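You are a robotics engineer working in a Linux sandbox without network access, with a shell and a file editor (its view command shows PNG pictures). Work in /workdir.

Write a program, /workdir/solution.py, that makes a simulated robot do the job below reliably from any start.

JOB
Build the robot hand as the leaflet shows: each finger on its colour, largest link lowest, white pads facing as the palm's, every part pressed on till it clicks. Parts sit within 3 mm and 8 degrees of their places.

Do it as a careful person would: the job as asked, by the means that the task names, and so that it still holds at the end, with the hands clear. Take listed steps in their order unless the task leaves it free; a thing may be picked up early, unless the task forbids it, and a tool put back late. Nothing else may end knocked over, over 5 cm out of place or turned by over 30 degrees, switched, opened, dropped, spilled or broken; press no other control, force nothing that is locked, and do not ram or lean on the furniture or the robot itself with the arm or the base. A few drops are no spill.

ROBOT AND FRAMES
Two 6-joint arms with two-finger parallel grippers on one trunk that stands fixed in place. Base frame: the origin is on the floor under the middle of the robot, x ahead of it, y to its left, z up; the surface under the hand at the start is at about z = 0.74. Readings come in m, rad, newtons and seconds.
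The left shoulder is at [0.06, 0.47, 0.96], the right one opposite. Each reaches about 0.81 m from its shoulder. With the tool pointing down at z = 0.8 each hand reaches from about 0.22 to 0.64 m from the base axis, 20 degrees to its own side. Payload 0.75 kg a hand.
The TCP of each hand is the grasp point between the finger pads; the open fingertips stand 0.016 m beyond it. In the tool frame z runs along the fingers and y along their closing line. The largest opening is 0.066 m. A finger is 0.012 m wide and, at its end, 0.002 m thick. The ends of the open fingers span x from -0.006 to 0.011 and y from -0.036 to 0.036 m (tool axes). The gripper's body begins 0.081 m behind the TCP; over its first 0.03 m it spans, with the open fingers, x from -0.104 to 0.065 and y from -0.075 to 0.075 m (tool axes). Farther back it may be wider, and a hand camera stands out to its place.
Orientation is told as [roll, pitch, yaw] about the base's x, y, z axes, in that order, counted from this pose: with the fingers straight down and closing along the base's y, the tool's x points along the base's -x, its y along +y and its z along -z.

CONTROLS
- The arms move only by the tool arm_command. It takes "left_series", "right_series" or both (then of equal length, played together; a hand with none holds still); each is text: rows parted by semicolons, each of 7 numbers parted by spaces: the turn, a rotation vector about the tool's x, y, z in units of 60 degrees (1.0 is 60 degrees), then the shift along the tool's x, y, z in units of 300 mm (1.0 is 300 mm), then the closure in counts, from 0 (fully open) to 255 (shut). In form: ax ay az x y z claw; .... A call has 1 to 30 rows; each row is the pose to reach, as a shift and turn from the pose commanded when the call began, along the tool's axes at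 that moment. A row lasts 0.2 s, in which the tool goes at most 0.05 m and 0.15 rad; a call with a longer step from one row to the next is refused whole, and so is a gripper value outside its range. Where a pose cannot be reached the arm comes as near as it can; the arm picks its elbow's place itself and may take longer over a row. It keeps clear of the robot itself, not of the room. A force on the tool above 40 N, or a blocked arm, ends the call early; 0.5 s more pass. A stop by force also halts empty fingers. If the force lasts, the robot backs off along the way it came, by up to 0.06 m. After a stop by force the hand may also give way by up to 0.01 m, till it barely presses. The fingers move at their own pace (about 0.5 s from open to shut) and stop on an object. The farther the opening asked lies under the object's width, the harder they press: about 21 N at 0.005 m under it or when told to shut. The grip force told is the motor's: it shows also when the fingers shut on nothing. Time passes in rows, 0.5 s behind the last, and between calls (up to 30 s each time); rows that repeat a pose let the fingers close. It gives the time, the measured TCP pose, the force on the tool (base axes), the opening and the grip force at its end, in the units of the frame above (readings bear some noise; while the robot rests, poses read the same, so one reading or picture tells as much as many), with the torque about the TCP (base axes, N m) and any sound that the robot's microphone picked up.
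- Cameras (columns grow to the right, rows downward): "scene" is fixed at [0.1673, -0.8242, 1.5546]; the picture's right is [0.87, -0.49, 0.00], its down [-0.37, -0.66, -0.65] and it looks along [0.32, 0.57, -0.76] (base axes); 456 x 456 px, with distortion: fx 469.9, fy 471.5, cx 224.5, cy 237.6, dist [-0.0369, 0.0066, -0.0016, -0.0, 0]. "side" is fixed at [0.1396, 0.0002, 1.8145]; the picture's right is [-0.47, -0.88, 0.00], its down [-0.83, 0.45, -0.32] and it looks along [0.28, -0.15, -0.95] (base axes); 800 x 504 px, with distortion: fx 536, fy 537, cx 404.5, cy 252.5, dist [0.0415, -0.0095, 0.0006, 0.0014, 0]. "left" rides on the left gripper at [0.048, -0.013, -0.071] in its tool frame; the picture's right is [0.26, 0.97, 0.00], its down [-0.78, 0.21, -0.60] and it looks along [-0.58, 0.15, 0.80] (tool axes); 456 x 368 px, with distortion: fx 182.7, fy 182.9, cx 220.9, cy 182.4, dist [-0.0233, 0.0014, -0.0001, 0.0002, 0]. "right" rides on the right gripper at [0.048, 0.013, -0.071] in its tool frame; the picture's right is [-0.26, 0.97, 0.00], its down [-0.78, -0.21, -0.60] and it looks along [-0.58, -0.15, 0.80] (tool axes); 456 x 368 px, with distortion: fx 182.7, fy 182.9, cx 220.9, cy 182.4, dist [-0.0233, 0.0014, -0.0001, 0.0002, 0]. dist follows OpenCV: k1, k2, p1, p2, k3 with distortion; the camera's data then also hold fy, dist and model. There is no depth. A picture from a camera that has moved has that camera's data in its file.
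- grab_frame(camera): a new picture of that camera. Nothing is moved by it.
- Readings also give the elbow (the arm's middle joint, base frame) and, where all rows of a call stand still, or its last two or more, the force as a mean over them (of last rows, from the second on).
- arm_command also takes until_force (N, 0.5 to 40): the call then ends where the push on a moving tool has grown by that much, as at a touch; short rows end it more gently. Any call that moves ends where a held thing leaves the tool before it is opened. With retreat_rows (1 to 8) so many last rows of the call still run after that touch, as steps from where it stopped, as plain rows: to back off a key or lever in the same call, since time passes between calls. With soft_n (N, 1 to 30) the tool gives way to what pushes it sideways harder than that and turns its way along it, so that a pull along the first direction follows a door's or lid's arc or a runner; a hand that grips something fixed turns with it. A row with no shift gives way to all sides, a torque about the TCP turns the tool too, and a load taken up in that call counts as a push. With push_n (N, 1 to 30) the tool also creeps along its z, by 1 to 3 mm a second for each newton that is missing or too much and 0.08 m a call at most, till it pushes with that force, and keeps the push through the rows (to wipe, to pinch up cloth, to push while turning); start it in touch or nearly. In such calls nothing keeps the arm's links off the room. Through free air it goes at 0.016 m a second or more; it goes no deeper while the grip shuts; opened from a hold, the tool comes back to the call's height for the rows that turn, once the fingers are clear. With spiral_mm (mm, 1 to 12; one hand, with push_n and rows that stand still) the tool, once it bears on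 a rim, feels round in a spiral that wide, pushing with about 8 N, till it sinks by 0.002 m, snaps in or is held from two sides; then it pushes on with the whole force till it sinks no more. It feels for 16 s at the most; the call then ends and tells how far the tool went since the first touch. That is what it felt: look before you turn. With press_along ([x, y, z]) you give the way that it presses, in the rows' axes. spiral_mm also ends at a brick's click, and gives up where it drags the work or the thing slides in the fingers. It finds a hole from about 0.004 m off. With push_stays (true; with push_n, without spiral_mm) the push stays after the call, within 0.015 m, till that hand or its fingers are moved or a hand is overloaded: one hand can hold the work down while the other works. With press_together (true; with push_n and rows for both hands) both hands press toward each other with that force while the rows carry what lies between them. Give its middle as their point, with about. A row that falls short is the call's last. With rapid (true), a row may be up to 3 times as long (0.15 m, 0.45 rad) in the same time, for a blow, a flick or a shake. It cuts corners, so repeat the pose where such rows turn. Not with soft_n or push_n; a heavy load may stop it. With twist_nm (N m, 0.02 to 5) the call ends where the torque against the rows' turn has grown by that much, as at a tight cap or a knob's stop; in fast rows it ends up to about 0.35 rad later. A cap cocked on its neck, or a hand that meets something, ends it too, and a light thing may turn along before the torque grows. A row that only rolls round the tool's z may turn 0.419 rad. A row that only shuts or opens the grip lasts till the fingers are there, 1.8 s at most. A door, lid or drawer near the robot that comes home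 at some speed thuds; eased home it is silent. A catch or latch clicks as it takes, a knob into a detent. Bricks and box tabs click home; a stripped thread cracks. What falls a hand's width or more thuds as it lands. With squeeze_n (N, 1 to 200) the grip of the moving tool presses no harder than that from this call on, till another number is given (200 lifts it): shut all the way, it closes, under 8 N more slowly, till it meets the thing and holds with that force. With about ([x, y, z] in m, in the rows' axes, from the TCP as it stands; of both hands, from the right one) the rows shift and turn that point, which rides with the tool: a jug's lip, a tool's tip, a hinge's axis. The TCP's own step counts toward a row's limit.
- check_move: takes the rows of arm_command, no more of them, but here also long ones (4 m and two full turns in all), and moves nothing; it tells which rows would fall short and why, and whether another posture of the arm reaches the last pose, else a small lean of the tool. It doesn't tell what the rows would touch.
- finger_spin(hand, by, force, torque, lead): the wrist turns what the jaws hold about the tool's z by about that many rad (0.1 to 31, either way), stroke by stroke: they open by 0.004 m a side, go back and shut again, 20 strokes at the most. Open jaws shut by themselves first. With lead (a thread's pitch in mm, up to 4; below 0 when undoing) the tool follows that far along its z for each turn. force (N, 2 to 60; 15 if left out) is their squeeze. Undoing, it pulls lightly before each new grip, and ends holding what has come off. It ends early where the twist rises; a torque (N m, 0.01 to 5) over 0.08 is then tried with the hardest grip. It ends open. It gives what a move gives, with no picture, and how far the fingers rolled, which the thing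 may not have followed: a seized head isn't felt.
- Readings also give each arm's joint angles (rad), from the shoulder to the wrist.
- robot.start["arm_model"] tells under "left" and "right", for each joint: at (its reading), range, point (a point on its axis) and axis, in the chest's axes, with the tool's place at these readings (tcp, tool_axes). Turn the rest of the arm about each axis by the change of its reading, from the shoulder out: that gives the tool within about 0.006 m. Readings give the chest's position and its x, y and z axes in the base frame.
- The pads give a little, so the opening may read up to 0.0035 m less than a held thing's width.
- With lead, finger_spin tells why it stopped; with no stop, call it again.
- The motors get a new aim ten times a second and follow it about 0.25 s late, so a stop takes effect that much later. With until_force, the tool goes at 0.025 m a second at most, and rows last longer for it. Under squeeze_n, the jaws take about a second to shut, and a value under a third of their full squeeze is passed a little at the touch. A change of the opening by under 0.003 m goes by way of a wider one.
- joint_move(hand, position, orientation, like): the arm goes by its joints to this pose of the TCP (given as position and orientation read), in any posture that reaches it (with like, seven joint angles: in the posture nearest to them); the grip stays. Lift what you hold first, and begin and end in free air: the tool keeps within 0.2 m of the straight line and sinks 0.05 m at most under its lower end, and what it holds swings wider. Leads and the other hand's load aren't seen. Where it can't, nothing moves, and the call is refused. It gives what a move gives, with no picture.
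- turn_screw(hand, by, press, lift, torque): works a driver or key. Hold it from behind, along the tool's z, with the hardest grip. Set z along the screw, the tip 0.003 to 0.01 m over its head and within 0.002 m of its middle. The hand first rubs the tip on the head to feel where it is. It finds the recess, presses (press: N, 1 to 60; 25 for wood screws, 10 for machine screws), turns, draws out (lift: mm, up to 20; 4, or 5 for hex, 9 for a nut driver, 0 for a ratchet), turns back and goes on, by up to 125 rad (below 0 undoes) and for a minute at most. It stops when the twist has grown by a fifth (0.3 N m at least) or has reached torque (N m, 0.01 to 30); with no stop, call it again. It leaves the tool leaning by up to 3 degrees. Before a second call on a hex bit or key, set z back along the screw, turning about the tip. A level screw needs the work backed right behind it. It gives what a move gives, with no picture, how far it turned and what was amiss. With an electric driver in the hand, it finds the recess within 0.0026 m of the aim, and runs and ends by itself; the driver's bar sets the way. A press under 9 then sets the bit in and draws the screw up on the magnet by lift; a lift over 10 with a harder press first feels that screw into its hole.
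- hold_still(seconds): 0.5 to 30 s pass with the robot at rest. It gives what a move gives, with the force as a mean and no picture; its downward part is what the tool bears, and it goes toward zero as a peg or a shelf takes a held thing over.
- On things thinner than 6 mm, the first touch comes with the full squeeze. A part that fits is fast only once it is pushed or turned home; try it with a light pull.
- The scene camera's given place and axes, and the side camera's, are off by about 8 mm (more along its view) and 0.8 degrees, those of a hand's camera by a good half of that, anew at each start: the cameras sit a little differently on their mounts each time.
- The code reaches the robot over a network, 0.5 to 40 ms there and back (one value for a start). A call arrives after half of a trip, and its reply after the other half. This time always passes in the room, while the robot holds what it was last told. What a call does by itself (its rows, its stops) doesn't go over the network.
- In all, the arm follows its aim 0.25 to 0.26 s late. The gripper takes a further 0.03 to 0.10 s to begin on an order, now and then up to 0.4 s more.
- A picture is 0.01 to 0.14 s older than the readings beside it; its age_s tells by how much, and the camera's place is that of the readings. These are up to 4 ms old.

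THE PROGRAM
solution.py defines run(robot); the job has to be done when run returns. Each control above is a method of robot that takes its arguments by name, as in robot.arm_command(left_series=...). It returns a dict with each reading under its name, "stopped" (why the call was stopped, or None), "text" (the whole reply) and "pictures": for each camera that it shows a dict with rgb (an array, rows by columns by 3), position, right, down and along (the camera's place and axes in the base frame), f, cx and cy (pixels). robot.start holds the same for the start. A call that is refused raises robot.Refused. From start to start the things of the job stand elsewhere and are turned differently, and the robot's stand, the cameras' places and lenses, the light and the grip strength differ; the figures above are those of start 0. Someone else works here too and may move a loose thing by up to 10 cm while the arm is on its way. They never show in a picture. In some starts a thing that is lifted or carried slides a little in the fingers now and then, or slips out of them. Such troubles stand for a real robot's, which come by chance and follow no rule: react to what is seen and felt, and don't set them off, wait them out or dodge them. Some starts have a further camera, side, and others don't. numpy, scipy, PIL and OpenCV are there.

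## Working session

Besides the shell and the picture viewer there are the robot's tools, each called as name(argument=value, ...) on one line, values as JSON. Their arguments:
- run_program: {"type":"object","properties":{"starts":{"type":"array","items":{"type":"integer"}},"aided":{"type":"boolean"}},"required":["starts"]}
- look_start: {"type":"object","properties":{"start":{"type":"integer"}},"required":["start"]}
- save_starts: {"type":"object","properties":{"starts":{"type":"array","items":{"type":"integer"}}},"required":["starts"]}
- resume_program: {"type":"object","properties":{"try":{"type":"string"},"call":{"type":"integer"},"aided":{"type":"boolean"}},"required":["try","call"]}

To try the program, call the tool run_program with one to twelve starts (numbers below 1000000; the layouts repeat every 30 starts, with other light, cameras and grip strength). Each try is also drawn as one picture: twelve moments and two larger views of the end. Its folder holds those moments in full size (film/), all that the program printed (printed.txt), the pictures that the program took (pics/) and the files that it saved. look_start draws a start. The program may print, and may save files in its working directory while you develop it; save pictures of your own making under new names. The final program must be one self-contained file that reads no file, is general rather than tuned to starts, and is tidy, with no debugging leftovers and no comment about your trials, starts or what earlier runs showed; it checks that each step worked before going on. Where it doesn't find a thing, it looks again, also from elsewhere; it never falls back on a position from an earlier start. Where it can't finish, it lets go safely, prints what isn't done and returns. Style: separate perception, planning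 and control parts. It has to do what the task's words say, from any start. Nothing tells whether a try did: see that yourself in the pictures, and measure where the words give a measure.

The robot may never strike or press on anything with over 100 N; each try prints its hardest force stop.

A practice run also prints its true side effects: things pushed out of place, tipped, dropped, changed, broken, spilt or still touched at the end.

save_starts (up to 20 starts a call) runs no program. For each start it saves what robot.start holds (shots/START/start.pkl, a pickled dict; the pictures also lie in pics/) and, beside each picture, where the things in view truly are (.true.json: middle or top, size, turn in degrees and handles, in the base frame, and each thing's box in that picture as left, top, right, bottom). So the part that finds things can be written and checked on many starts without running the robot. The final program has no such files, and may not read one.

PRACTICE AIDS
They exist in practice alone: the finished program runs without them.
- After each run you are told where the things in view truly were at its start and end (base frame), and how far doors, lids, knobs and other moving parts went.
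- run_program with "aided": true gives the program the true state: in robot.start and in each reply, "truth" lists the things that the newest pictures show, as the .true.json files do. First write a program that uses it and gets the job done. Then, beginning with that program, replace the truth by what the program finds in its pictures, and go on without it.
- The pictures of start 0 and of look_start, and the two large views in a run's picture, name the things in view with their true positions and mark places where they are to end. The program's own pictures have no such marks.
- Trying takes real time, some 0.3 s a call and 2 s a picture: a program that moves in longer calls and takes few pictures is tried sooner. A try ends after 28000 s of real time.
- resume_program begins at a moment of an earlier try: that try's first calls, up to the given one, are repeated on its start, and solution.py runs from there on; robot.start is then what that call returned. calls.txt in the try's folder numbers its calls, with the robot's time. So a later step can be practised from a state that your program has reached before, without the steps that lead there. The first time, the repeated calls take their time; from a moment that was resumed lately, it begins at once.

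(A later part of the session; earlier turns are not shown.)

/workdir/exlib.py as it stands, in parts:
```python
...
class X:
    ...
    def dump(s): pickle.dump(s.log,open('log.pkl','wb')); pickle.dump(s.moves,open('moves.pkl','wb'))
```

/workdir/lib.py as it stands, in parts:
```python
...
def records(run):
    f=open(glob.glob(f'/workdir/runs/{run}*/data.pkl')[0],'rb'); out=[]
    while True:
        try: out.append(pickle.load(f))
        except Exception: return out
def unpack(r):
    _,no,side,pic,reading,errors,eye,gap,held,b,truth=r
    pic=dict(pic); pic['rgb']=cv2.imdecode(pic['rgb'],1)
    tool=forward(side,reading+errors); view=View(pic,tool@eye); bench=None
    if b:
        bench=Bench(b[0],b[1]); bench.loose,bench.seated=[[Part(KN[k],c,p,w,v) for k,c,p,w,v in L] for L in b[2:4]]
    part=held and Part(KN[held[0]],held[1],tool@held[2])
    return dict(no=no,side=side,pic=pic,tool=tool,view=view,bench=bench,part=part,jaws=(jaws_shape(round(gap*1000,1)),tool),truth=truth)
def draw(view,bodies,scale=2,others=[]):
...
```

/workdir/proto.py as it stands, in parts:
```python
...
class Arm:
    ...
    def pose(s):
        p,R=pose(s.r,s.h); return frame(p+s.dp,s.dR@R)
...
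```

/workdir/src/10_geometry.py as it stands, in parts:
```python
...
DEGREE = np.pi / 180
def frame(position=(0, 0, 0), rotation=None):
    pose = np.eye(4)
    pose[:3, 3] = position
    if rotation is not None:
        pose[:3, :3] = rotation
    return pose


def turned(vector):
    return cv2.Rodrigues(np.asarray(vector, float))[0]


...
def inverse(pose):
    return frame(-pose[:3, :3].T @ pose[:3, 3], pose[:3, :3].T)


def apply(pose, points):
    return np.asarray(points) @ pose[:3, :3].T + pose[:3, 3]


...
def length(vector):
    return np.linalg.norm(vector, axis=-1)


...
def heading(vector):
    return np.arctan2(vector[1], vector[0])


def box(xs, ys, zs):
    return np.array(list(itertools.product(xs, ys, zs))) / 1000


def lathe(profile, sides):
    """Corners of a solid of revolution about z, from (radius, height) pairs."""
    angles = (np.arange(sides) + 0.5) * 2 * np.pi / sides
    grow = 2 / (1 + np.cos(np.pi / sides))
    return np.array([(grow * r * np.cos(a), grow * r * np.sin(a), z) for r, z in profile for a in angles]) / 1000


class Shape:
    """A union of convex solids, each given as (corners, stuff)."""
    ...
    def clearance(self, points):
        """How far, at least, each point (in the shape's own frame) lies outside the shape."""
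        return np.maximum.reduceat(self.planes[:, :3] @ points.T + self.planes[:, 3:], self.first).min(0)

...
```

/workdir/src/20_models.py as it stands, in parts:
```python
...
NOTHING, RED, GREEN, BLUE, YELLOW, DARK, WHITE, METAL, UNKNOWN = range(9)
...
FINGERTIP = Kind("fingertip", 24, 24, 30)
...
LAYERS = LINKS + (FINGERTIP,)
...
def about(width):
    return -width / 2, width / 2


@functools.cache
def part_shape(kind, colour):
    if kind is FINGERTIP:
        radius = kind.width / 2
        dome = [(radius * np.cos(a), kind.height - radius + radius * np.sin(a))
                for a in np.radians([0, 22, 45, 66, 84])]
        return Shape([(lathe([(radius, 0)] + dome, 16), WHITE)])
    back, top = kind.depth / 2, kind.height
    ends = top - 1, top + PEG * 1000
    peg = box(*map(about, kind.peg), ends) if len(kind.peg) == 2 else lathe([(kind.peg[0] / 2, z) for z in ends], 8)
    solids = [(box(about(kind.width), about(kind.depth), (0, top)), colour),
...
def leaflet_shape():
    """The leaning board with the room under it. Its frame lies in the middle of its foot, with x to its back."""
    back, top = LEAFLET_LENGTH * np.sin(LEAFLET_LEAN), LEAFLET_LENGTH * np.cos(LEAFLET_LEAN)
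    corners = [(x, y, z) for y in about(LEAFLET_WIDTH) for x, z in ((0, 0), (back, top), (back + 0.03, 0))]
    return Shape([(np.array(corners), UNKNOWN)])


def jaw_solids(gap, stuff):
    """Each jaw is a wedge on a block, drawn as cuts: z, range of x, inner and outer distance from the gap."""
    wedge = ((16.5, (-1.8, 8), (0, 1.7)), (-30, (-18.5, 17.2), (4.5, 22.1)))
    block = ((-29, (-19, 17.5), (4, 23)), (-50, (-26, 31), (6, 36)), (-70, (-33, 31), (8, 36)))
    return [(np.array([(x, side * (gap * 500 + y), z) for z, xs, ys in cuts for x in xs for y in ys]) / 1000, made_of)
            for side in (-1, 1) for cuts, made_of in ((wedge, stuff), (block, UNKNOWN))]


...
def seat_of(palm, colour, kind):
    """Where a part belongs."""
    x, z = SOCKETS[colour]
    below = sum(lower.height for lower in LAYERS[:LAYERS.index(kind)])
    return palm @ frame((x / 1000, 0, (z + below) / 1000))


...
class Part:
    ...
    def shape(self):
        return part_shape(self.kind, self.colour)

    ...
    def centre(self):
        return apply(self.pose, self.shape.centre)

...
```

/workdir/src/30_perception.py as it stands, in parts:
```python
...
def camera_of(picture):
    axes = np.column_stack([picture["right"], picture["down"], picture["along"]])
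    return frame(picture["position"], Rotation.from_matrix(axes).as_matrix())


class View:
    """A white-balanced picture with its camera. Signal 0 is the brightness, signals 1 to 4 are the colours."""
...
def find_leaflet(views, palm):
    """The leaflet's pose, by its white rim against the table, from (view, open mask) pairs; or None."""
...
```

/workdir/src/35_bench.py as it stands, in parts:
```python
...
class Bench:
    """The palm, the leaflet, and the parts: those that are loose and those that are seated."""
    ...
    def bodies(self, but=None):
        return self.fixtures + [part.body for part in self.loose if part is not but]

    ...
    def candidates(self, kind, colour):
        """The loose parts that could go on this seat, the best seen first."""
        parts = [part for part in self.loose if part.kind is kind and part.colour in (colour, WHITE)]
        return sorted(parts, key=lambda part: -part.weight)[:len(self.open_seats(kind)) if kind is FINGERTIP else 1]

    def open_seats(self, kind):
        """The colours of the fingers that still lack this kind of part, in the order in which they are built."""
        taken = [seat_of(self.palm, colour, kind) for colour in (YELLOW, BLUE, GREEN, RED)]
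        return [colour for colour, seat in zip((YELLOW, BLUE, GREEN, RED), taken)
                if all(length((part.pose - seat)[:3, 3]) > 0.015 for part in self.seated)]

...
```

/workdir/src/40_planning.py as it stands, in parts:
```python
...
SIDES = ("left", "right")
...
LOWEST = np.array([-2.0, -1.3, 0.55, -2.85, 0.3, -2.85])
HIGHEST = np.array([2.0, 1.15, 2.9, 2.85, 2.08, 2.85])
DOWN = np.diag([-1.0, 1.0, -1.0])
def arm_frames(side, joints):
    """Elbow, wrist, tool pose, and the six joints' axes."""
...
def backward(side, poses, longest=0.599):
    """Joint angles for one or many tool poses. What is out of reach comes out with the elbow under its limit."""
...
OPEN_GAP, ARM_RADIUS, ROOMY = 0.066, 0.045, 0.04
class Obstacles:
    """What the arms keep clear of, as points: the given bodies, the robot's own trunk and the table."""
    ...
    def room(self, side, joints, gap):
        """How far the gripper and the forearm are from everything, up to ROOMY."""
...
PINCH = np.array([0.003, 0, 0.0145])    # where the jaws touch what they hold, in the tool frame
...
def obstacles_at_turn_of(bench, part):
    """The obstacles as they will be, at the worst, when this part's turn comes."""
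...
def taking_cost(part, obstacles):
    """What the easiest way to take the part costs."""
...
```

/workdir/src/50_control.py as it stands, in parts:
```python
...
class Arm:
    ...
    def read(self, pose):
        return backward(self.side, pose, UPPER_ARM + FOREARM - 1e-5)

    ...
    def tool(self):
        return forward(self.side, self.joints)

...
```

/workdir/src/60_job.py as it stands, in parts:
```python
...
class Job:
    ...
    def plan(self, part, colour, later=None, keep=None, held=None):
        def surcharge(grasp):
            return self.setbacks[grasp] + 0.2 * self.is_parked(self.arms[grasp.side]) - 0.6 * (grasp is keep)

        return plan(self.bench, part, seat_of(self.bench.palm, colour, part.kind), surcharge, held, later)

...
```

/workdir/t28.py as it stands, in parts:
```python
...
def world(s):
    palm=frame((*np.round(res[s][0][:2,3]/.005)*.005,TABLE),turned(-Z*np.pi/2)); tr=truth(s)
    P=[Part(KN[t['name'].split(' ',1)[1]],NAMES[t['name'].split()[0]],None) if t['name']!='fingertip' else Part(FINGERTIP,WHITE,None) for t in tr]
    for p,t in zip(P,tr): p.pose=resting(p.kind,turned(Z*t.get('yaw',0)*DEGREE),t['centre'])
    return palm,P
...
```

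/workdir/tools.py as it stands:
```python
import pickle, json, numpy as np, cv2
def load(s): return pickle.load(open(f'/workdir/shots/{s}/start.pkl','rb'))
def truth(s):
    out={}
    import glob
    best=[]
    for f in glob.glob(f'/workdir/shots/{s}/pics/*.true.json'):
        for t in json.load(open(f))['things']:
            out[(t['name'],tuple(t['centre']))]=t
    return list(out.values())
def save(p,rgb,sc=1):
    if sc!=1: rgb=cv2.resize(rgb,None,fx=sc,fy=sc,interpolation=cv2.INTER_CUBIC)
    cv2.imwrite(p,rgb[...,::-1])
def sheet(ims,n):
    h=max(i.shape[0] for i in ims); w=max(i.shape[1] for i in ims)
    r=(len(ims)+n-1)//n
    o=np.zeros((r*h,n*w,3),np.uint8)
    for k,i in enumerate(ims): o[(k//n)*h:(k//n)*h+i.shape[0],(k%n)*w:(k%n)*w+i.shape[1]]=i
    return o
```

View /tmp/s.png

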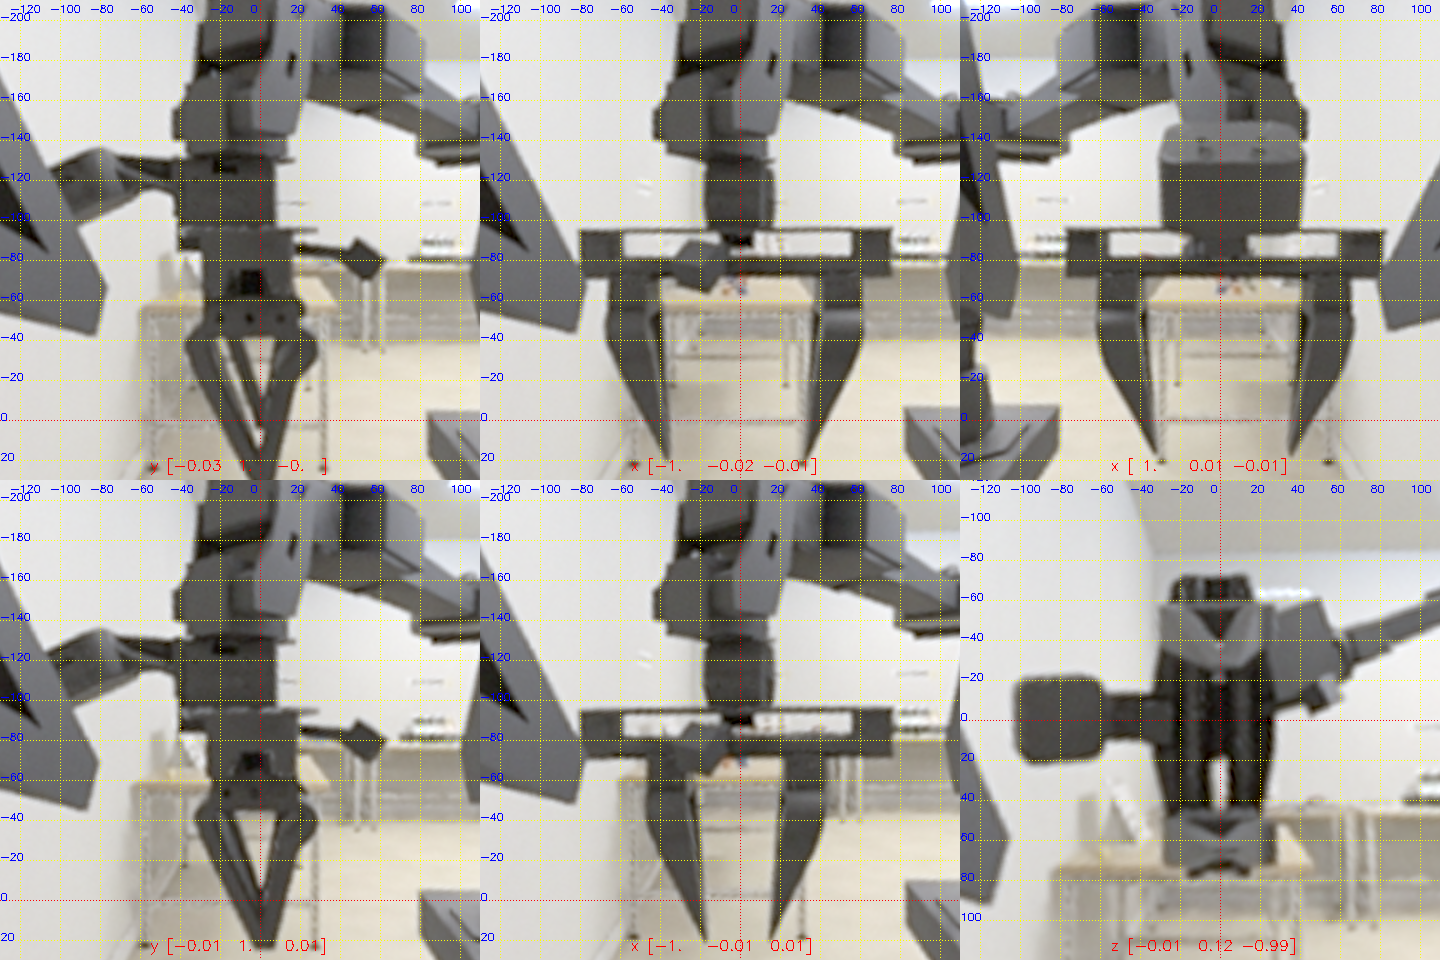

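```bash
cd /workdir && python - <<'EOF'
import re
p='src/20_models.py'; s=open(p).read()
a=s.index('@functools.cache\ndef gripper_shape'); b=s.index('@functools.cache\ndef trunk_shape')
s=s[:a]+'''@functools.cache
def gripper_shape(gap_mm):
    """The jaws with their rail, the motor, the two cameras and the wrist."""
    body = [box((-32, 28), about(156), (-102, -74)), box((-43, 22), about(44), (-136, -87)),
            box((20, 65), about(58), (-94, -68)), box((-105, -40), about(46), (-142, -100)),
            lathe([(46, -240), (46, -130)], 8)]
    return Shape(jaw_solids(gap_mm / 1000, UNKNOWN) + [(corners, UNKNOWN) for corners in body])


'''+s[b:]
s=s.replace("(-50, (-26, 31), (6, 36)), (-70, (-33, 31), (8, 36)))","(-50, (-26, 31), (6, 36)), (-75, (-33, 31), (8, 36)))")
open(p,'w').write(s)
EOF
python t48.py o
cat > t49.py <<'EOF'
# leaflet poses of all layouts from the fixed cameras
from t28 import *
out={}
for s in range(30):
    palm,P=world(s); st=load(s); views=[]
    for k in ('scene','side'):
        if k in st['pictures']:
            p=st['pictures'][k]; v=View(p,camera_of(p)); views.append((v,np.ones(v.image.shape[:2],np.float32)))
    L=find_leaflet(views,palm); out[s]=L
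    print(s,1000*palm[:2,3],None if L is None else (1000*(L-palm)[:2,3],round(np.degrees(heading(L[:3,0]))),round(1000*min(leaflet_shape().clearance(apply(inverse(L),p.cloud)).min() for p in P))),end=' | ' if s%2==0 else '\n')
pickle.dump(out,open('leaflets.pkl','wb'))
EOF
OMP_NUM_THREADS=1 python t49.py
```

```text
8
0 [ 425. -160.] (array([ 239., -186.]), 4, 54) | 1 [475. -60.] (array([ 250., -270.]), -12, 72)
2 [475. -10.] (array([ 257. , -265.5]), -6, 118) | 3 [475. -10.] (array([ 207., -150.]), -2, 42)
4 [ 425. -110.] (array([ 253. , -181.5]), -5, 98) | 5 [ 425. -110.] (array([ 214., -291.]), 1, 20)
6 [375. -10.] (array([ 193., -207.]), -12, 65) | 7 [ 475. -110.] (array([ 270. , -181.5]), -3, 110)
8 [425.  40.] (array([ 201., -312.]), 3, 80) | 9 [ 475. -110.] (array([ 257., -285.]), 13, 77)
10 [ 375. -160.] (array([ 267., -165.]), -14, 123) | 11 [ 425. -110.] (array([ 246., -207.]), 1, 103)
12 [375. -60.] (array([ 274. , -223.5]), 1, 59) | 13 [ 475. -110.] (array([ 152. , -307.5]), 14, 64)
14 [ 425. -110.] (array([ 141. , -328.5]), -5, 52) | 15 [425.  40.] (array([ 236. , -223.5]), -1, 93)
16 [ 375. -110.] (array([ 267. , -301.5]), 2, 65) | 17 [ 375. -110.] (array([ 166. , -265.5]), -1, 36)
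18 [425. 140.] (array([ 193. , -217.5]), -2, 50) | 19 [ 375. -110.] (array([ 252. , -160.5]), -13, 94)
20 [425. 140.] (array([ 256. , -253.5]), -2, 55) | 21 [475. -60.] (array([ 228., -165.]), -6, 57)
22 [420. -60.] (array([ 239. , -196.5]), 12, 41) | 23 [425.  40.] (array([ 120. , -196.5]), -3, 30)
24 [425. 140.] (array([ 211., -165.]), -14, 59) | 25 [475.  -5.] (array([ 194., -186.]), -3, 48)
26 [ 375. -110.] (array([ 250., -297.]), 11, 26) | 27 [375.  90.] (array([ 246., -213.]), 4, 40)
28 [ 375. -210.] (array([ 200. , -253.5]), 3, 41) | 29 [425. -55.] (array([ 249., -264.]), 10, 72)
```

View /tmp/s.png

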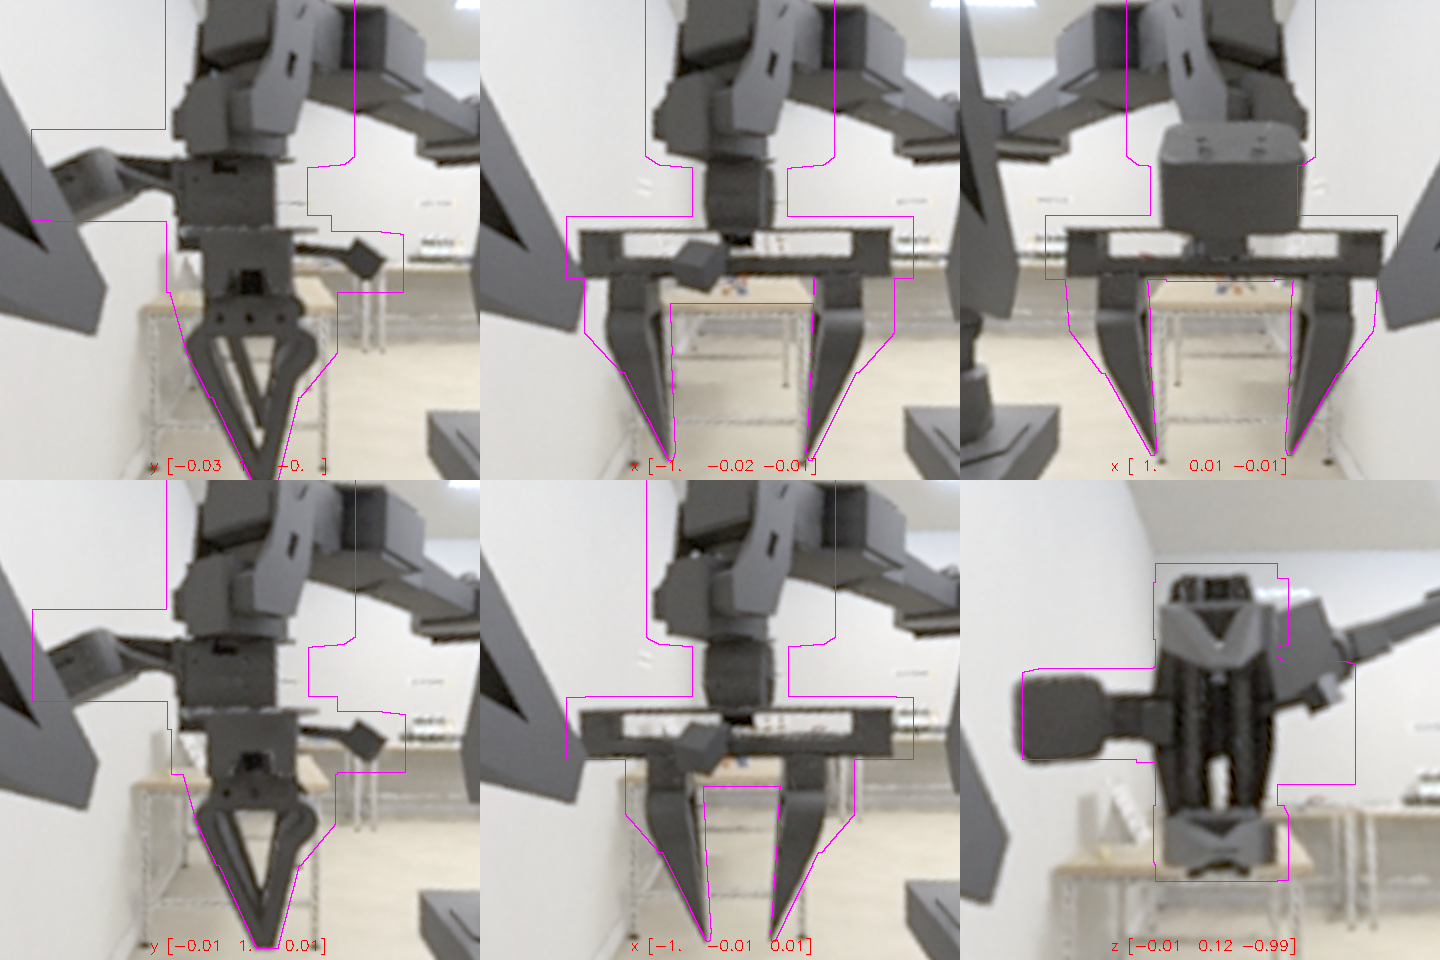

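```bash
cd /workdir && python - <<'EOF'
p='src/20_models.py'; s=open(p).read()
s=s.replace("block = ((-29, (-19, 17.5), (4, 23)), (-50, (-26, 31), (6, 36)), (-75, (-33, 31), (8, 36)))","block = ((-29, (-19, 18), (4, 23)), (-42, (-27, 28), (5, 29)), (-75, (-30, 30), (7, 29)))")
open(p,'w').write(s)
EOF
cat > t50.py <<'EOF'
from lib import *
import tools
R={r[1]:r for r in records('016_start1') if r[0]=='pic'}; ims=[]
for no in (19,27,32,53):
    d=unpack(R[no]); ims.append(draw(d['view'],[d['jaws']],1.5))
cv2.imwrite('/tmp/s.png',tools.sheet(ims,2))
EOF
python t50.py
cat > t29.py <<'EOF'
from t28 import *
LF=pickle.load(open('leaflets.pkl','rb'))
def sim(s):
    palm,P=world(s); B=Bench(palm,LF[s]); B.loose=P; t0=time.time(); out=''; worst=0
    tilt=lambda st:np.degrees(np.arccos(-st.grasp.tool[2,2]))
    for kind in LAYERS:
        out+=' |'
        for p in list(B.loose):
            if length(p.centre-palm[:3,3])<0.3:
                later=obstacles_at_turn_of(B,p); a=taking_cost(p,later)
                if a>2:
                  c=taking_cost(p,Obstacles(B.bodies(but=p)))
                  if a>c+2:
                    st=plan(B,p,seat_of(palm,RED if p.kind is FINGERTIP else p.colour,p.kind),lambda g:0,None,later)
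                    out+=' [%s %.1f/%.1f%s]'%(p.kind.name[:2],c,a,'' if st else ' NONE')
                    if st: p.pose=st.target
                  elif not np.isfinite(c): out+=' [%s INF %s]'%(p.kind.name[:2],p.centre[:2]*1000)
        n=0
        while B.open_seats(kind) and n<14:
            n+=1
            for c in B.open_seats(kind):
                steps=[(plan(B,p,seat_of(palm,c,kind),lambda g:0),p) for p in B.candidates(kind,c)]; steps=[x for x in steps if x[0]]
                if steps: break
            if not steps: out+=' STUCK'; B.loose=[p for p in B.loose if p.kind is not kind]; break
            st,p=min(steps,key=lambda x:x[0].cost); p.pose=st.target
            if st.final: B.loose.remove(p); B.seated.append(p); out+=' %s%.0f'%(st.grasp.side[0].upper(),tilt(st)); worst=max(worst,st.cost)
            else: out+=' %s%.0f>'%(st.grasp.side[0],tilt(st))
    print(s,'worst %.1f t %.0f'%(worst,time.time()-t0),out,flush=True)
if __name__=='__main__':
    for s in map(int,sys.argv[1:]): sim(s)
EOF
export OMP_NUM_THREADS=1; (python t29.py $(seq 0 2 29) > o1.txt &  python t29.py $(seq 1 2 29) > o2.txt; wait); cat o1.txt o2.txt | sort -n
```

```text
0 worst 2.8 t 18  | R30 R0 l0> R0 R0 | R0 R15 R0 R0 | R0 R15 l15> R0 R0 | R0 R0 R15 L42
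1 worst 2.6 t 59  | [lo 0.5/2.9] [fi 2.7/inf] l0> R42 R0 L42 R30 | R0 R15 R15 R30 | r30> R0 R15 L42 R30 | R0 R30 L42 r30> R30
2 worst 2.6 t 30  | [sh INF [591. -20.]] l0> R30 R15 L30 R30 | [sh INF [591. -20.]] R0 R15 R30 R42 | [sh INF [591. -20.]] l15> R15 R30 R42 STUCK | R0 R30 L30 l30> L30
3 worst 2.1 t 23  | [fi INF [626. -14.]] l0> R15 R15 r0> R30 R30 | [fi INF [626. -14.]] R0 r15> R15 R30 R42 | [fi INF [626. -14.]] l0> R15 R30 L42 R42 | [fi INF [626. -14.]] R15 R30 L30 STUCK
4 worst 2.5 t 18  | l15> R0 R0 L42 R15 | R0 R15 R0 R15 | l0> R0 R15 L42 R15 | R0 R15 L42 L30
5 worst 3.7 t 22  | [sh 1.4/inf] R30 R0 l15> R0 R0 | R0 R0 R0 R15 | R0 R15 L42 R15 | R0 R0 R42 L52
6 worst 2.3 t 22  | L30 R0 L15 R15 | R0 r30> R0 R15 R15 | L30 L30 L15 L0 | R0 L30 L15 L15
7 worst 2.2 t 21  | [sh 1.1/inf] l0> R30 R30 l15> R30 R15 | R0 r30> R0 R15 R15 | R0 l0> R0 R15 R15 | R0 R15 R30 l0> R15
8 worst 2.2 t 18  | l0> R15 R15 L15 L15 | R0 r15> R15 r15> L15 L0 | L30 L30 L15 R42 | R15 R15 L15 L0
9 worst 3.4 t 28  | [kn 1.2/inf] [sh INF [624.  11.]] l30> R0 R0 R15 R30 | [sh INF [624.  11.]] R0 R0 R30 R15 | [sh INF [624.  11.]] R0 R15 R15 STUCK | R0 R0 L52 L42
10 worst 2.2 t 18  | R15 R15 L42 R0 | R0 R0 R0 R15 | R15 R15 R15 R0 | R0 R0 R0 L42
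11 worst 3.4 t 14  | [sh 1.7/inf] R30 R15 R0 R15 | R0 R0 R0 R0 | R0 R30 l15> R15 r15> R15 | R0 R0 R0 R15
12 worst 2.2 t 20  | l0> R0 R0 R0 R15 | R0 R0 R15 R15 | R42 L42 R30 r30> R15 | R0 R15 R15 L15
13 worst 3.3 t 19  | [sh INF [588. -66.]] l0> R0 R0 l15> R15 R15 | [sh INF [588. -66.]] R0 l15> R0 R15 R15 | [sh INF [588. -66.]] R15 l0> R15 R15 STUCK | R0 R15 L52 L42
14 worst 3.0 t 19  | [lo 0.0/2.7] l0> R0 R0 L42 R15 | R0 R0 R0 R15 | R0 R15 l30> R0 R0 | R0 R0 R15 L30
15 worst 2.0 t 17  | L30 R15 L15 r0> L0 | R0 R15 R30 r15> L0 | L30 L30 L15 l15> L15 | R15 L30 R30 L15
16 worst 2.0 t 16  | [lo 0.0/2.7] R15 R0 R15 R0 | R15 R0 R0 R0 | l0> R0 l0> R0 L42 R0 | R0 R0 R0 R0
17 worst 2.5 t 15  | [fi 1.0/inf] l0> R0 R0 R30 R0 | R15 R0 R0 R0 | R0 l15> R0 L42 R0 | R0 R0 L42 R42
18 worst 2.7 t 25  | L15 L0 L0 L15 | L15 R42 L15 L0 | l15> L15 L0 L0 r0> L0 | L15 L15 L15 r15> L0
19 worst 2.1 t 23  | R15 R0 R15 R0 | R15 R0 R15 R15 | R15 l0> R0 R0 R0 | R30 l0> R0 L42 L30
20 worst 3.4 t 14  | L15 R52 r15> L0 r15> L0 | R30 R42 L0 r0> L0 | L15 L15 L15 r30> L0 | L15 L0 L0 r0> L0
21 worst 2.3 t 29  | l0> R0 R15 l42> R15 R30 | R0 R15 R15 R30 | r30> R0 l0> R15 R15 r15> R30 | R0 l0> R15 L42 l0> R30
22 worst 2.5 t 15  | l0> R0 R0 R15 R15 | R15 R0 R15 R15 | l0> R0 L42 L30 r15> R15 | R0 R15 R15 L30
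23 worst 2.0 t 10  | L30 r30> R15 L15 L0 | R0 R15 r0> L15 R42 | L30 L30 L15 L15 | R0 L30 L15 L0
24 worst 3.3 t 29  | L15 L0 L0 L0 | R15 R42 r0> L0 L30 | L15 L0 L0 r15> L0 | L15 L15 L30 L30
25 worst 3.8 t 17  | l42> R0 R15 l15> R30 r15> L15 | R0 R15 R30 R42 | l0> R15 L42 r15> R30 R42 | R15 R30 L30 L15
26 worst 2.2 t 22  | [kn 0.0/inf] R0 R15 R15 R0 | R0 R0 R0 R0 | l30> R0 R0 L42 R0 | R0 R0 R15 l15> R0
27 worst 1.6 t 24  | L15 R15 L15 L0 | r15> L15 R15 R30 r15> L0 | L15 L15 L15 r0> L0 | R15 L15 L0 L30
28 worst 1.5 t 15  | R0 R0 R0 R0 | R15 R15 R0 R0 | R0 R0 R15 R0 | R0 R0 R15 R30
29 worst 3.0 t 14  | [sh INF [595. -31.]] R30 R0 R15 R15 | [sh INF [595. -31.]] R0 R0 R15 R15 | [sh INF [595. -31.]] l15> R0 l15> R15 R15 STUCK | R0 R15 L30 L30
```

View /tmp/s.png

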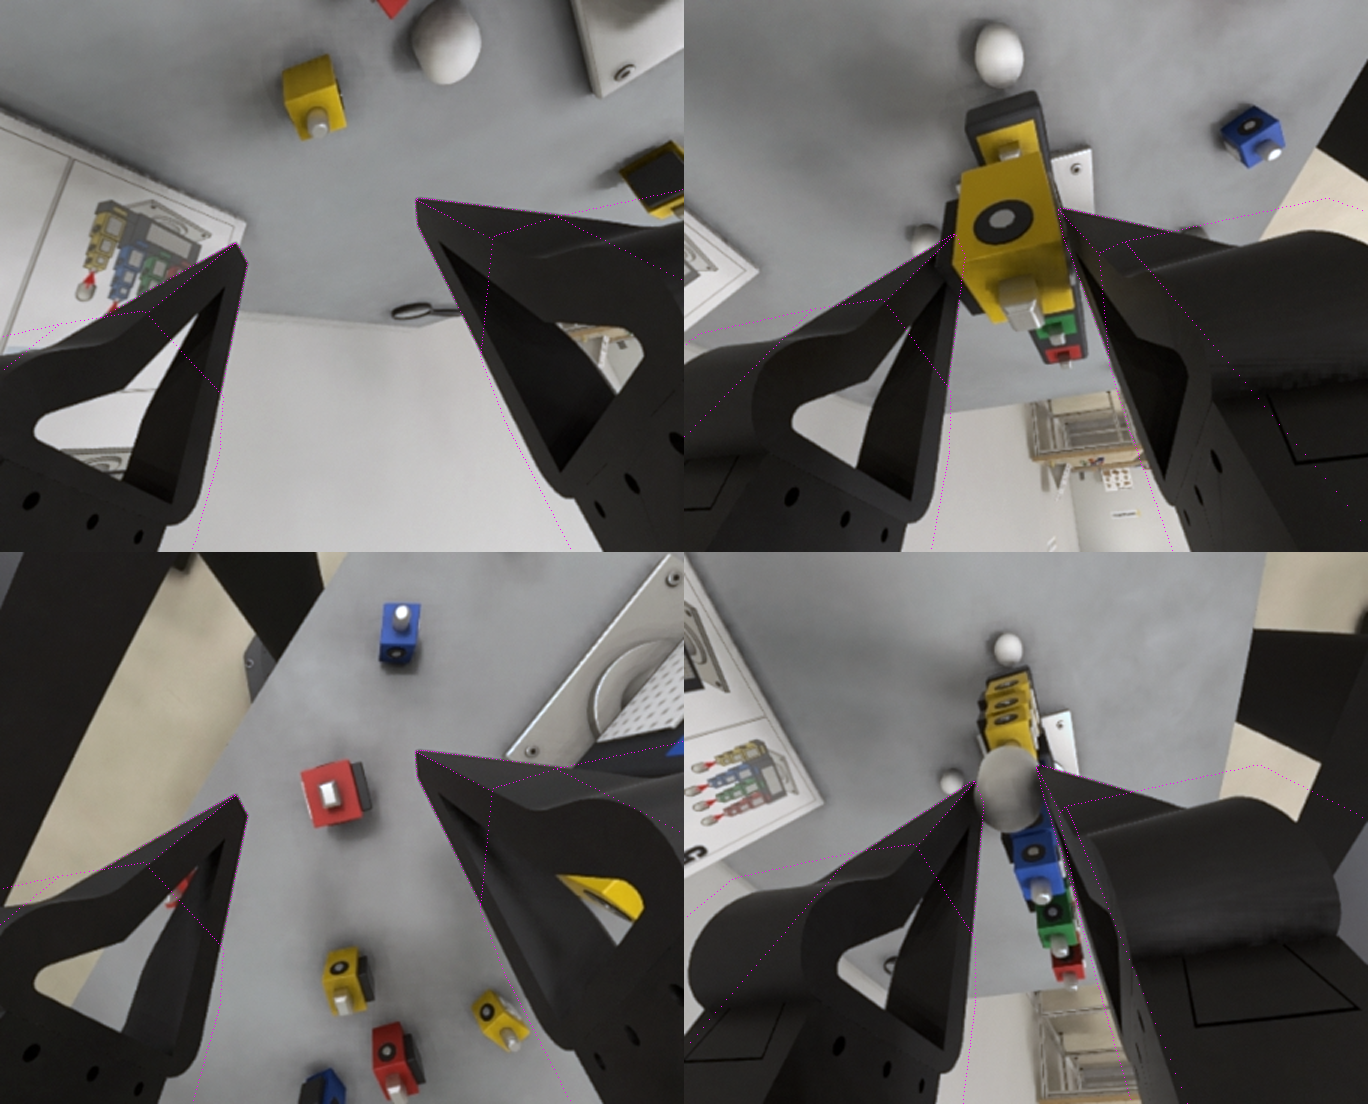

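```bash
cd /workdir && cat > t51.py <<'EOF'
from t28 import *
LF=pickle.load(open('leaflets.pkl','rb'))
for s,xy in ((2,(591,-20)),(3,(626,-14)),(9,(624,11)),(13,(588,-66)),(29,(595,-31))):
    palm,P=world(s); B=Bench(palm,LF[s]); B.loose=P
    p=min(P,key=lambda p:length(p.centre[:2]*1000-xy)); ob=Obstacles(B.bodies(but=p)); obf=Obstacles(B.fixtures)
    print(s,str(p),'yaw',round(np.degrees(heading(p.pose[:3,0]))))
    for side in SIDES:
        rows=[]
        for yaw in range(0,360,5):
            for tilt in range(10,70,3):
                R=turned(Z*yaw*DEGREE)@turned(Y*tilt*DEGREE)@DOWN
                for sgn,R in ((1,R),(-1,R@turned(Z*np.pi))):
                    tool=frame(p.pose[:3,3]+Z*(0.52 if p.kind is FINGERTIP else .7)*p.kind.height/1000-R@PINCH,R)
                    q=backward(side,tool,0.6055)
                    if q[2]<0.35 or not ((q>LOWEST)&(q<HIGHEST))[[0,1,3,4,5]].all(): continue
                    rows.append((ob.room(side,q,p.kind.width/1000+0.014),obf.room(side,q,p.kind.width/1000+0.014),yaw,sgn*tilt,q))
        for lim in (0.55,0.4):
            rr=[r for r in rows if r[4][2]>lim]
            if not rr: print('  ',side,lim,'none'); continue
            b=max(rr,key=lambda r:r[0]); ok=sorted({r[2] for r in rr if r[0]>0.004}); bf=max(r[1] for r in rr)
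            print('  ',side,lim,'best room %.0f (fixtures only %.0f) yaw %d tilt %d'%(1000*b[0],1000*bf,b[2],b[3]),np.round(b[4],2).tolist(),'ok yaws',ok[:1],ok[-1:],len(ok),'tilts',sorted({r[3] for r in rr if r[0]>0.004})[::2])
EOF
OMP_NUM_THREADS=1 python t51.py; python - <<'EOF'
import pickle
st=pickle.load(open('/workdir/shots/0/start.pkl','rb'))
print([j['range'] for j in st['arm_model']['right']['joints']] if 'joints' in st['arm_model']['right'] else st['arm_model']['right'])
EOF
```

```text
2 blue short link yaw -56
   left 0.55 best room -12 (fixtures only -12) yaw 120 tilt -52 [-0.66, 1.15, 0.89, -0.95, 0.38, 1.16] ok yaws [] [] 0 tilts []
   left 0.4 best room -12 (fixtures only -12) yaw 120 tilt -52 [-0.66, 1.15, 0.89, -0.95, 0.38, 1.16] ok yaws [] [] 0 tilts []
   right 0.55 best room -4 (fixtures only -4) yaw 250 tilt -43 [0.58, 1.15, 0.81, 0.71, 0.68, -1.09] ok yaws [] [] 0 tilts []
   right 0.4 best room -4 (fixtures only -4) yaw 250 tilt -43 [0.58, 1.15, 0.81, 0.71, 0.68, -1.09] ok yaws [] [] 0 tilts []
3 fingertip yaw 164
   left 0.55 none
   left 0.4 none
   right 0.55 best room -9 (fixtures only -9) yaw 225 tilt -67 [0.64, 1.14, 1.1, 2.67, 0.3, -2.75] ok yaws [] [] 0 tilts []
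   right 0.4 best room -9 (fixtures only -9) yaw 225 tilt -67 [0.64, 1.14, 1.1, 2.67, 0.3, -2.75] ok yaws [] [] 0 tilts []
9 blue short link yaw -138
   left 0.55 best room 11 (fixtures only 11) yaw 150 tilt 49 [-0.73, 1.15, 0.88, 0.53, 0.31, 2.49] ok yaws [150] [150] 1 tilts [49]
   left 0.4 best room 11 (fixtures only 11) yaw 150 tilt 49 [-0.73, 1.15, 0.88, 0.53, 0.31, 2.49] ok yaws [150] [150] 1 tilts [49]
   right 0.55 none
   right 0.4 none
13 blue short link yaw -146
   left 0.55 none
   left 0.4 none
   right 0.55 best room 8 (fixtures only 8) yaw 265 tilt -46 [0.45, 1.15, 0.83, 0.9, 0.91, -1.52] ok yaws [265] [265] 1 tilts [-49]
   right 0.4 best room 8 (fixtures only 8) yaw 265 tilt -46 [0.45, 1.15, 0.83, 0.9, 0.91, -1.52] ok yaws [265] [265] 1 tilts [-49]
29 yellow short link yaw 179
   left 0.55 none
   left 0.4 none
   right 0.55 best room 13 (fixtures only 13) yaw 230 tilt 31 [0.65, 1.12, 0.77, 0.17, 0.72, 2.82] ok yaws [185] [255] 15 tilts [-58, -52, -46, -40, -34, 31, 37, 43, 49]
   right 0.4 best room 13 (fixtures only 13) yaw 230 tilt 31 [0.65, 1.12, 0.77, 0.17, 0.72, 2.82] ok yaws [185] [255] 15 tilts [-58, -52, -46, -40, -34, 31, 37, 43, 49]
{'at': [0.48084, 0.19949, 0.0, 1.41197, 0.0, 1.54636, 0.4777], 'range': [[-3.05433, 3.05433], [-1.81514, 1.22173], [0.0, 0.0], [0.03491, 3.10669], [-3.05433, 3.05433], [-1.8326, 2.19911], [-3.05433, 3.05433]], 'point': [[0.06, -0.47, -0.0481], [0.06, -0.47, 0.0], [0.06, -0.47, 0.0], [0.1645, -0.4155, 0.2822], [0.3416, -0.3231, 0.2741], [0.4302, -0.2768, 0.27], [0.4287, -0.2776, 0.1653]], 'axis': [[0.0, 0.0, 1.0], [-0.4625, 0.8866, 0.0], [0.0, 0.0, 0.0], [-0.4625, 0.8866, 0.0], [0.8859, 0.4622, -0.0408], [-0.4625, 0.8866, 0.0], [-0.0144, -0.0075, -0.9999]], 'slides': [False, False, False, False, False, False, False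], 'tcp': [0.4274, -0.2783, 0.0703], 'tool_axes': [[-0.9999, -0.0023, 0.0136], [-0.0024, 1.0, -0.0074], [-0.0136, -0.0075, -0.9999]]}
```

```bash
cd /workdir && sed -i 's/HIGHEST = np.array(\[2.0, 1.15,/HIGHEST = np.array([2.0, 1.2,/' src/40_planning.py && sed -i 's/for lim in (0.55,0.4)/for lim in (0.55,)/' t51.py && OMP_NUM_THREADS=1 python t51.py; sed -i 's/HIGHEST = np.array(\[2.0, 1.2,/HIGHEST = np.array([2.0, 1.225,/' src/40_planning.py;  OMP_NUM_THREADS=1 python t51.py; grep -h calibrated runs/*/log.txt | cut -c1-140
```

```text
2 blue short link yaw -56
   left 0.55 best room -8 (fixtures only -8) yaw 115 tilt -49 [-0.64, 1.19, 0.77, -0.8, 0.53, 1.06] ok yaws [] [] 0 tilts []
   right 0.55 best room -1 (fixtures only -1) yaw 255 tilt -55 [0.53, 1.16, 0.91, 1.19, 0.67, -1.62] ok yaws [] [] 0 tilts []
3 fingertip yaw 164
   left 0.55 none
   right 0.55 best room 10 (fixtures only 10) yaw 240 tilt -52 [0.57, 1.19, 0.8, 0.93, 0.47, -1.18] ok yaws [215] [240] 6 tilts [-58, -52, -46]
9 blue short link yaw -138
   left 0.55 best room 13 (fixtures only 13) yaw 150 tilt 43 [-0.72, 1.19, 0.74, 0.29, 0.49, 2.74] ok yaws [120] [160] 9 tilts [-58, -52, -46, 43, 49]
   right 0.55 none
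13 blue short link yaw -146
   left 0.55 none
   right 0.55 best room 8 (fixtures only 8) yaw 265 tilt -46 [0.45, 1.15, 0.83, 0.9, 0.91, -1.52] ok yaws [265] [265] 1 tilts [-52, -46, -40, 34]
29 yellow short link yaw 179
   left 0.55 best room 13 (fixtures only 13) yaw 140 tilt -46 [-0.77, 1.19, 0.74, 0.13, 0.41, -0.16] ok yaws [120] [150] 7 tilts [-58, -52, -46]
   right 0.55 best room 13 (fixtures only 13) yaw 235 tilt 28 [0.64, 1.19, 0.62, 0.19, 0.88, 2.73] ok yaws [180] [260] 17 tilts [-58, -52, -46, -40, -34, -28, 31, 37, 43, 49]
2 blue short link yaw -56
   left 0.55 best room -6 (fixtures only -6) yaw 110 tilt -52 [-0.61, 1.22, 0.74, -0.95, 0.59, 1.27] ok yaws [] [] 0 tilts []
   right 0.55 best room 7 (fixtures only 7) yaw 260 tilt -49 [0.53, 1.22, 0.71, 0.92, 0.81, -1.39] ok yaws [260] [260] 1 tilts [-55, -49]
3 fingertip yaw 164
   left 0.55 best room 1 (fixtures only 1) yaw 130 tilt 52 [-0.66, 1.22, 0.77, -0.59, 0.31, -2.45] ok yaws [] [] 0 tilts []
   right 0.55 best room 11 (fixtures only 11) yaw 240 tilt -49 [0.58, 1.21, 0.74, 0.76, 0.52, -1.01] ok yaws [205] [240] 8 tilts [-58, -52, -46, 43]
9 blue short link yaw -138
   left 0.55 best room 13 (fixtures only 13) yaw 125 tilt 43 [-0.61, 1.22, 0.68, -0.44, 0.57, -2.51] ok yaws [115] [165] 11 tilts [-58, -52, -46, 43, 49]
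   right 0.55 best room 2 (fixtures only 8) yaw 225 tilt -49 [0.68, 1.21, 0.72, 0.22, 0.36, -0.28] ok yaws [] [] 0 tilts []
13 blue short link yaw -146
   left 0.55 none
   right 0.55 best room 8 (fixtures only 8) yaw 265 tilt -34 [0.5, 1.2, 0.62, 0.57, 1.04, -1.2] ok yaws [260] [270] 3 tilts [-52, -46, -40, -34, 31, 37]
29 yellow short link yaw 179
   left 0.55 best room 13 (fixtures only 13) yaw 140 tilt -46 [-0.77, 1.19, 0.74, 0.13, 0.41, -0.16] ok yaws [115] [150] 8 tilts [-58, -52, -46]
   right 0.55 best room 13 (fixtures only 13) yaw 240 tilt 28 [0.62, 1.22, 0.56, 0.24, 0.93, 2.62] ok yaws [180] [260] 17 tilts [-58, -52, -46, -40, -34, -28, 31, 37, 43, 49]
  96  84.7 c35 p15 calibrated 14 [-1.4  0.4 -0.7  3.6  0.9  2.5] [ 0.1 -0.  -0.3 -1.1  2.2  1.4] [ 421.4 -161.9  740.6]
  93  77.2 c38 p16 calibrated 15 [-1.3  0.6 -1.   3.7  1.1  2.5] [ 0.1 -0.1 -0.2 -1.1  2.1  1.1] [ 421.7 -161.   740.7]
 112 110.2 c40 p15 calibrated 13 [ 0.1  0.2 -0.7  0.9  0.7 -1.8] [-0.4  0.  -0.2  1.5 -1.2 -0.1] [479.1 -59.1 740.7]
 108  98.4 c40 p15 calibrated 12 [-1.7 -0.3  0.2  2.7 -3.1  4.7] [-0.5  0.5 -0.9 -0.8  1.5  0.9] [478.8 -14.6 740.3]
  93  92.3 c38 p15 calibrated 8 [ 1.3 -0.9  0.6 -3.9 -2.5 -0.8] [-1.6 -0.2 -0.   3.4 -1.2 -0.8] [484.9 -10.5 740.2]
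 120 110.8 c40 p15 calibrated 13 [ 0.2  0.2 -0.7  0.9  0.7 -1.8] [-0.4  0.1 -0.3  1.5 -1.2 -0.2] [479.6 -58.7 740.8]
```

```bash
cd /workdir && sed -i 's/HIGHEST = np.array(\[2.0, 1.225,/HIGHEST = np.array([2.0, 1.2,/' src/40_planning.py; cat > t52.py <<'EOF'
from t28 import *
LF=pickle.load(open('leaflets.pkl','rb'))
names=['wedgeA','blockA','wedgeB','blockB','rail','motor','cam','bigcam','wrist']
for s,xy in ((2,(591,-20)),(3,(626,-14)),(9,(624,11)),(13,(588,-66))):
    palm,P=world(s); B=Bench(palm,LF[s]); B.loose=P
    p=min(P,key=lambda p:length(p.centre[:2]*1000-xy)); ob=Obstacles(B.bodies(but=p))
    print(s,str(p),'yaw',round(np.degrees(heading(p.pose[:3,0])))%90)
    for side in SIDES:
      for sway in (0,-12,12,-24,24):
        rows=[]
        for yaw in range(0,360,5):
            for tilt in range(10,70,3):
                R=turned(Z*yaw*DEGREE)@turned(X*sway*DEGREE)@turned(Y*tilt*DEGREE)@DOWN
                for sgn,R in ((1,R),(-1,R@turned(Z*np.pi))):
                    tool=frame(p.pose[:3,3]+Z*(0.52 if p.kind is FINGERTIP else .7)*p.kind.height/1000-R@PINCH,R)
                    q=backward(side,tool,0.6055)
                    if not ((q>LOWEST)&(q<HIGHEST)).all(): continue
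                    rows.append((ob.room(side,q,p.kind.width/1000+0.014),0,yaw,sgn*tilt,q,tool))
        if not rows: continue
        b=max(rows,key=lambda r:r[0]); ok=sorted({r[2] for r in rows if r[0]>0.004})
        g=gripper_shape(38); loc=apply(inverse(b[5]),ob.points); per=np.maximum.reduceat(g.planes[:,:3]@loc.T+g.planes[:,3:],g.first).min(1)
        e,w,_,_=arm_frames(side,b[4]); fa=ob.trees[0].query(np.linspace(e,w,9))[0].min()-ARM_RADIUS
        print('  ',side,'sway',sway,'room %.0f yaw %d tilt %d'%(1000*b[0],b[2],b[3]),'ok',ok[:1],ok[-1:],' '.join('%s %.0f'%(n,1000*x) for n,x in zip(names+['forearm'],list(per)+[fa]) if x<0.012))
EOF
OMP_NUM_THREADS=1 python t52.py
```

```text
2 blue short link yaw 34
   left sway 0 room -8 yaw 115 tilt -49 ok [] [] rail -8 cam 1 wrist 9
   left sway -12 room -8 yaw 105 tilt -46 ok [] [] rail -8 cam 7 wrist 11
   left sway 12 room -5 yaw 140 tilt -40 ok [] [] blockA 12 rail -5 cam 0 wrist 7
   left sway -24 room -8 yaw 95 tilt 52 ok [] [] rail -8 motor 12 bigcam -1
   left sway 24 room 2 yaw 140 tilt -43 ok [] [] rail 2 cam 3 wrist 12
   right sway 0 room -1 yaw 255 tilt -55 ok [] [] rail -1
   right sway -12 room 5 yaw 220 tilt -31 ok [220] [220] rail 5 cam 5
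   right sway 12 room -2 yaw 265 tilt -58 ok [] [] rail -2
   right sway -24 room 5 yaw 210 tilt -28 ok [210] [230] cam 7
   right sway 24 room 1 yaw 280 tilt 43 ok [] [] rail 1 bigcam 5
3 fingertip yaw 74
   right sway 0 room 10 yaw 240 tilt -52 ok [215] [240] rail 11 cam 11
   right sway -12 room 7 yaw 200 tilt -43 ok [195] [230] cam 11 wrist 7
   right sway 12 room 6 yaw 245 tilt -46 ok [235] [250] rail 9
   right sway -24 room 3 yaw 190 tilt -37 ok [] [] rail 12
   right sway 24 room 3 yaw 250 tilt 34 ok [] [] rail 5
9 blue short link yaw 42
   left sway 0 room 13 yaw 150 tilt 43 ok [120] [160] 
   left sway -12 room 9 yaw 125 tilt 40 ok [110] [155] 
   left sway 12 room 9 yaw 155 tilt 40 ok [130] [170] 
   left sway -24 room 5 yaw 110 tilt 37 ok [100] [145] 
   left sway 24 room 5 yaw 180 tilt 37 ok [140] [180] 
13 blue short link yaw 34
   right sway 0 room 8 yaw 265 tilt -46 ok [265] [265] rail 8
   right sway -12 room 9 yaw 220 tilt -22 ok [180] [255] rail 10 cam 9
   right sway 12 room 7 yaw 280 tilt -46 ok [280] [280] rail 7 wrist 7
   right sway -24 room 6 yaw 185 tilt -10 ok [175] [240] 
   right sway 24 room 6 yaw 315 tilt -16 ok [290] [320] rail 6
```

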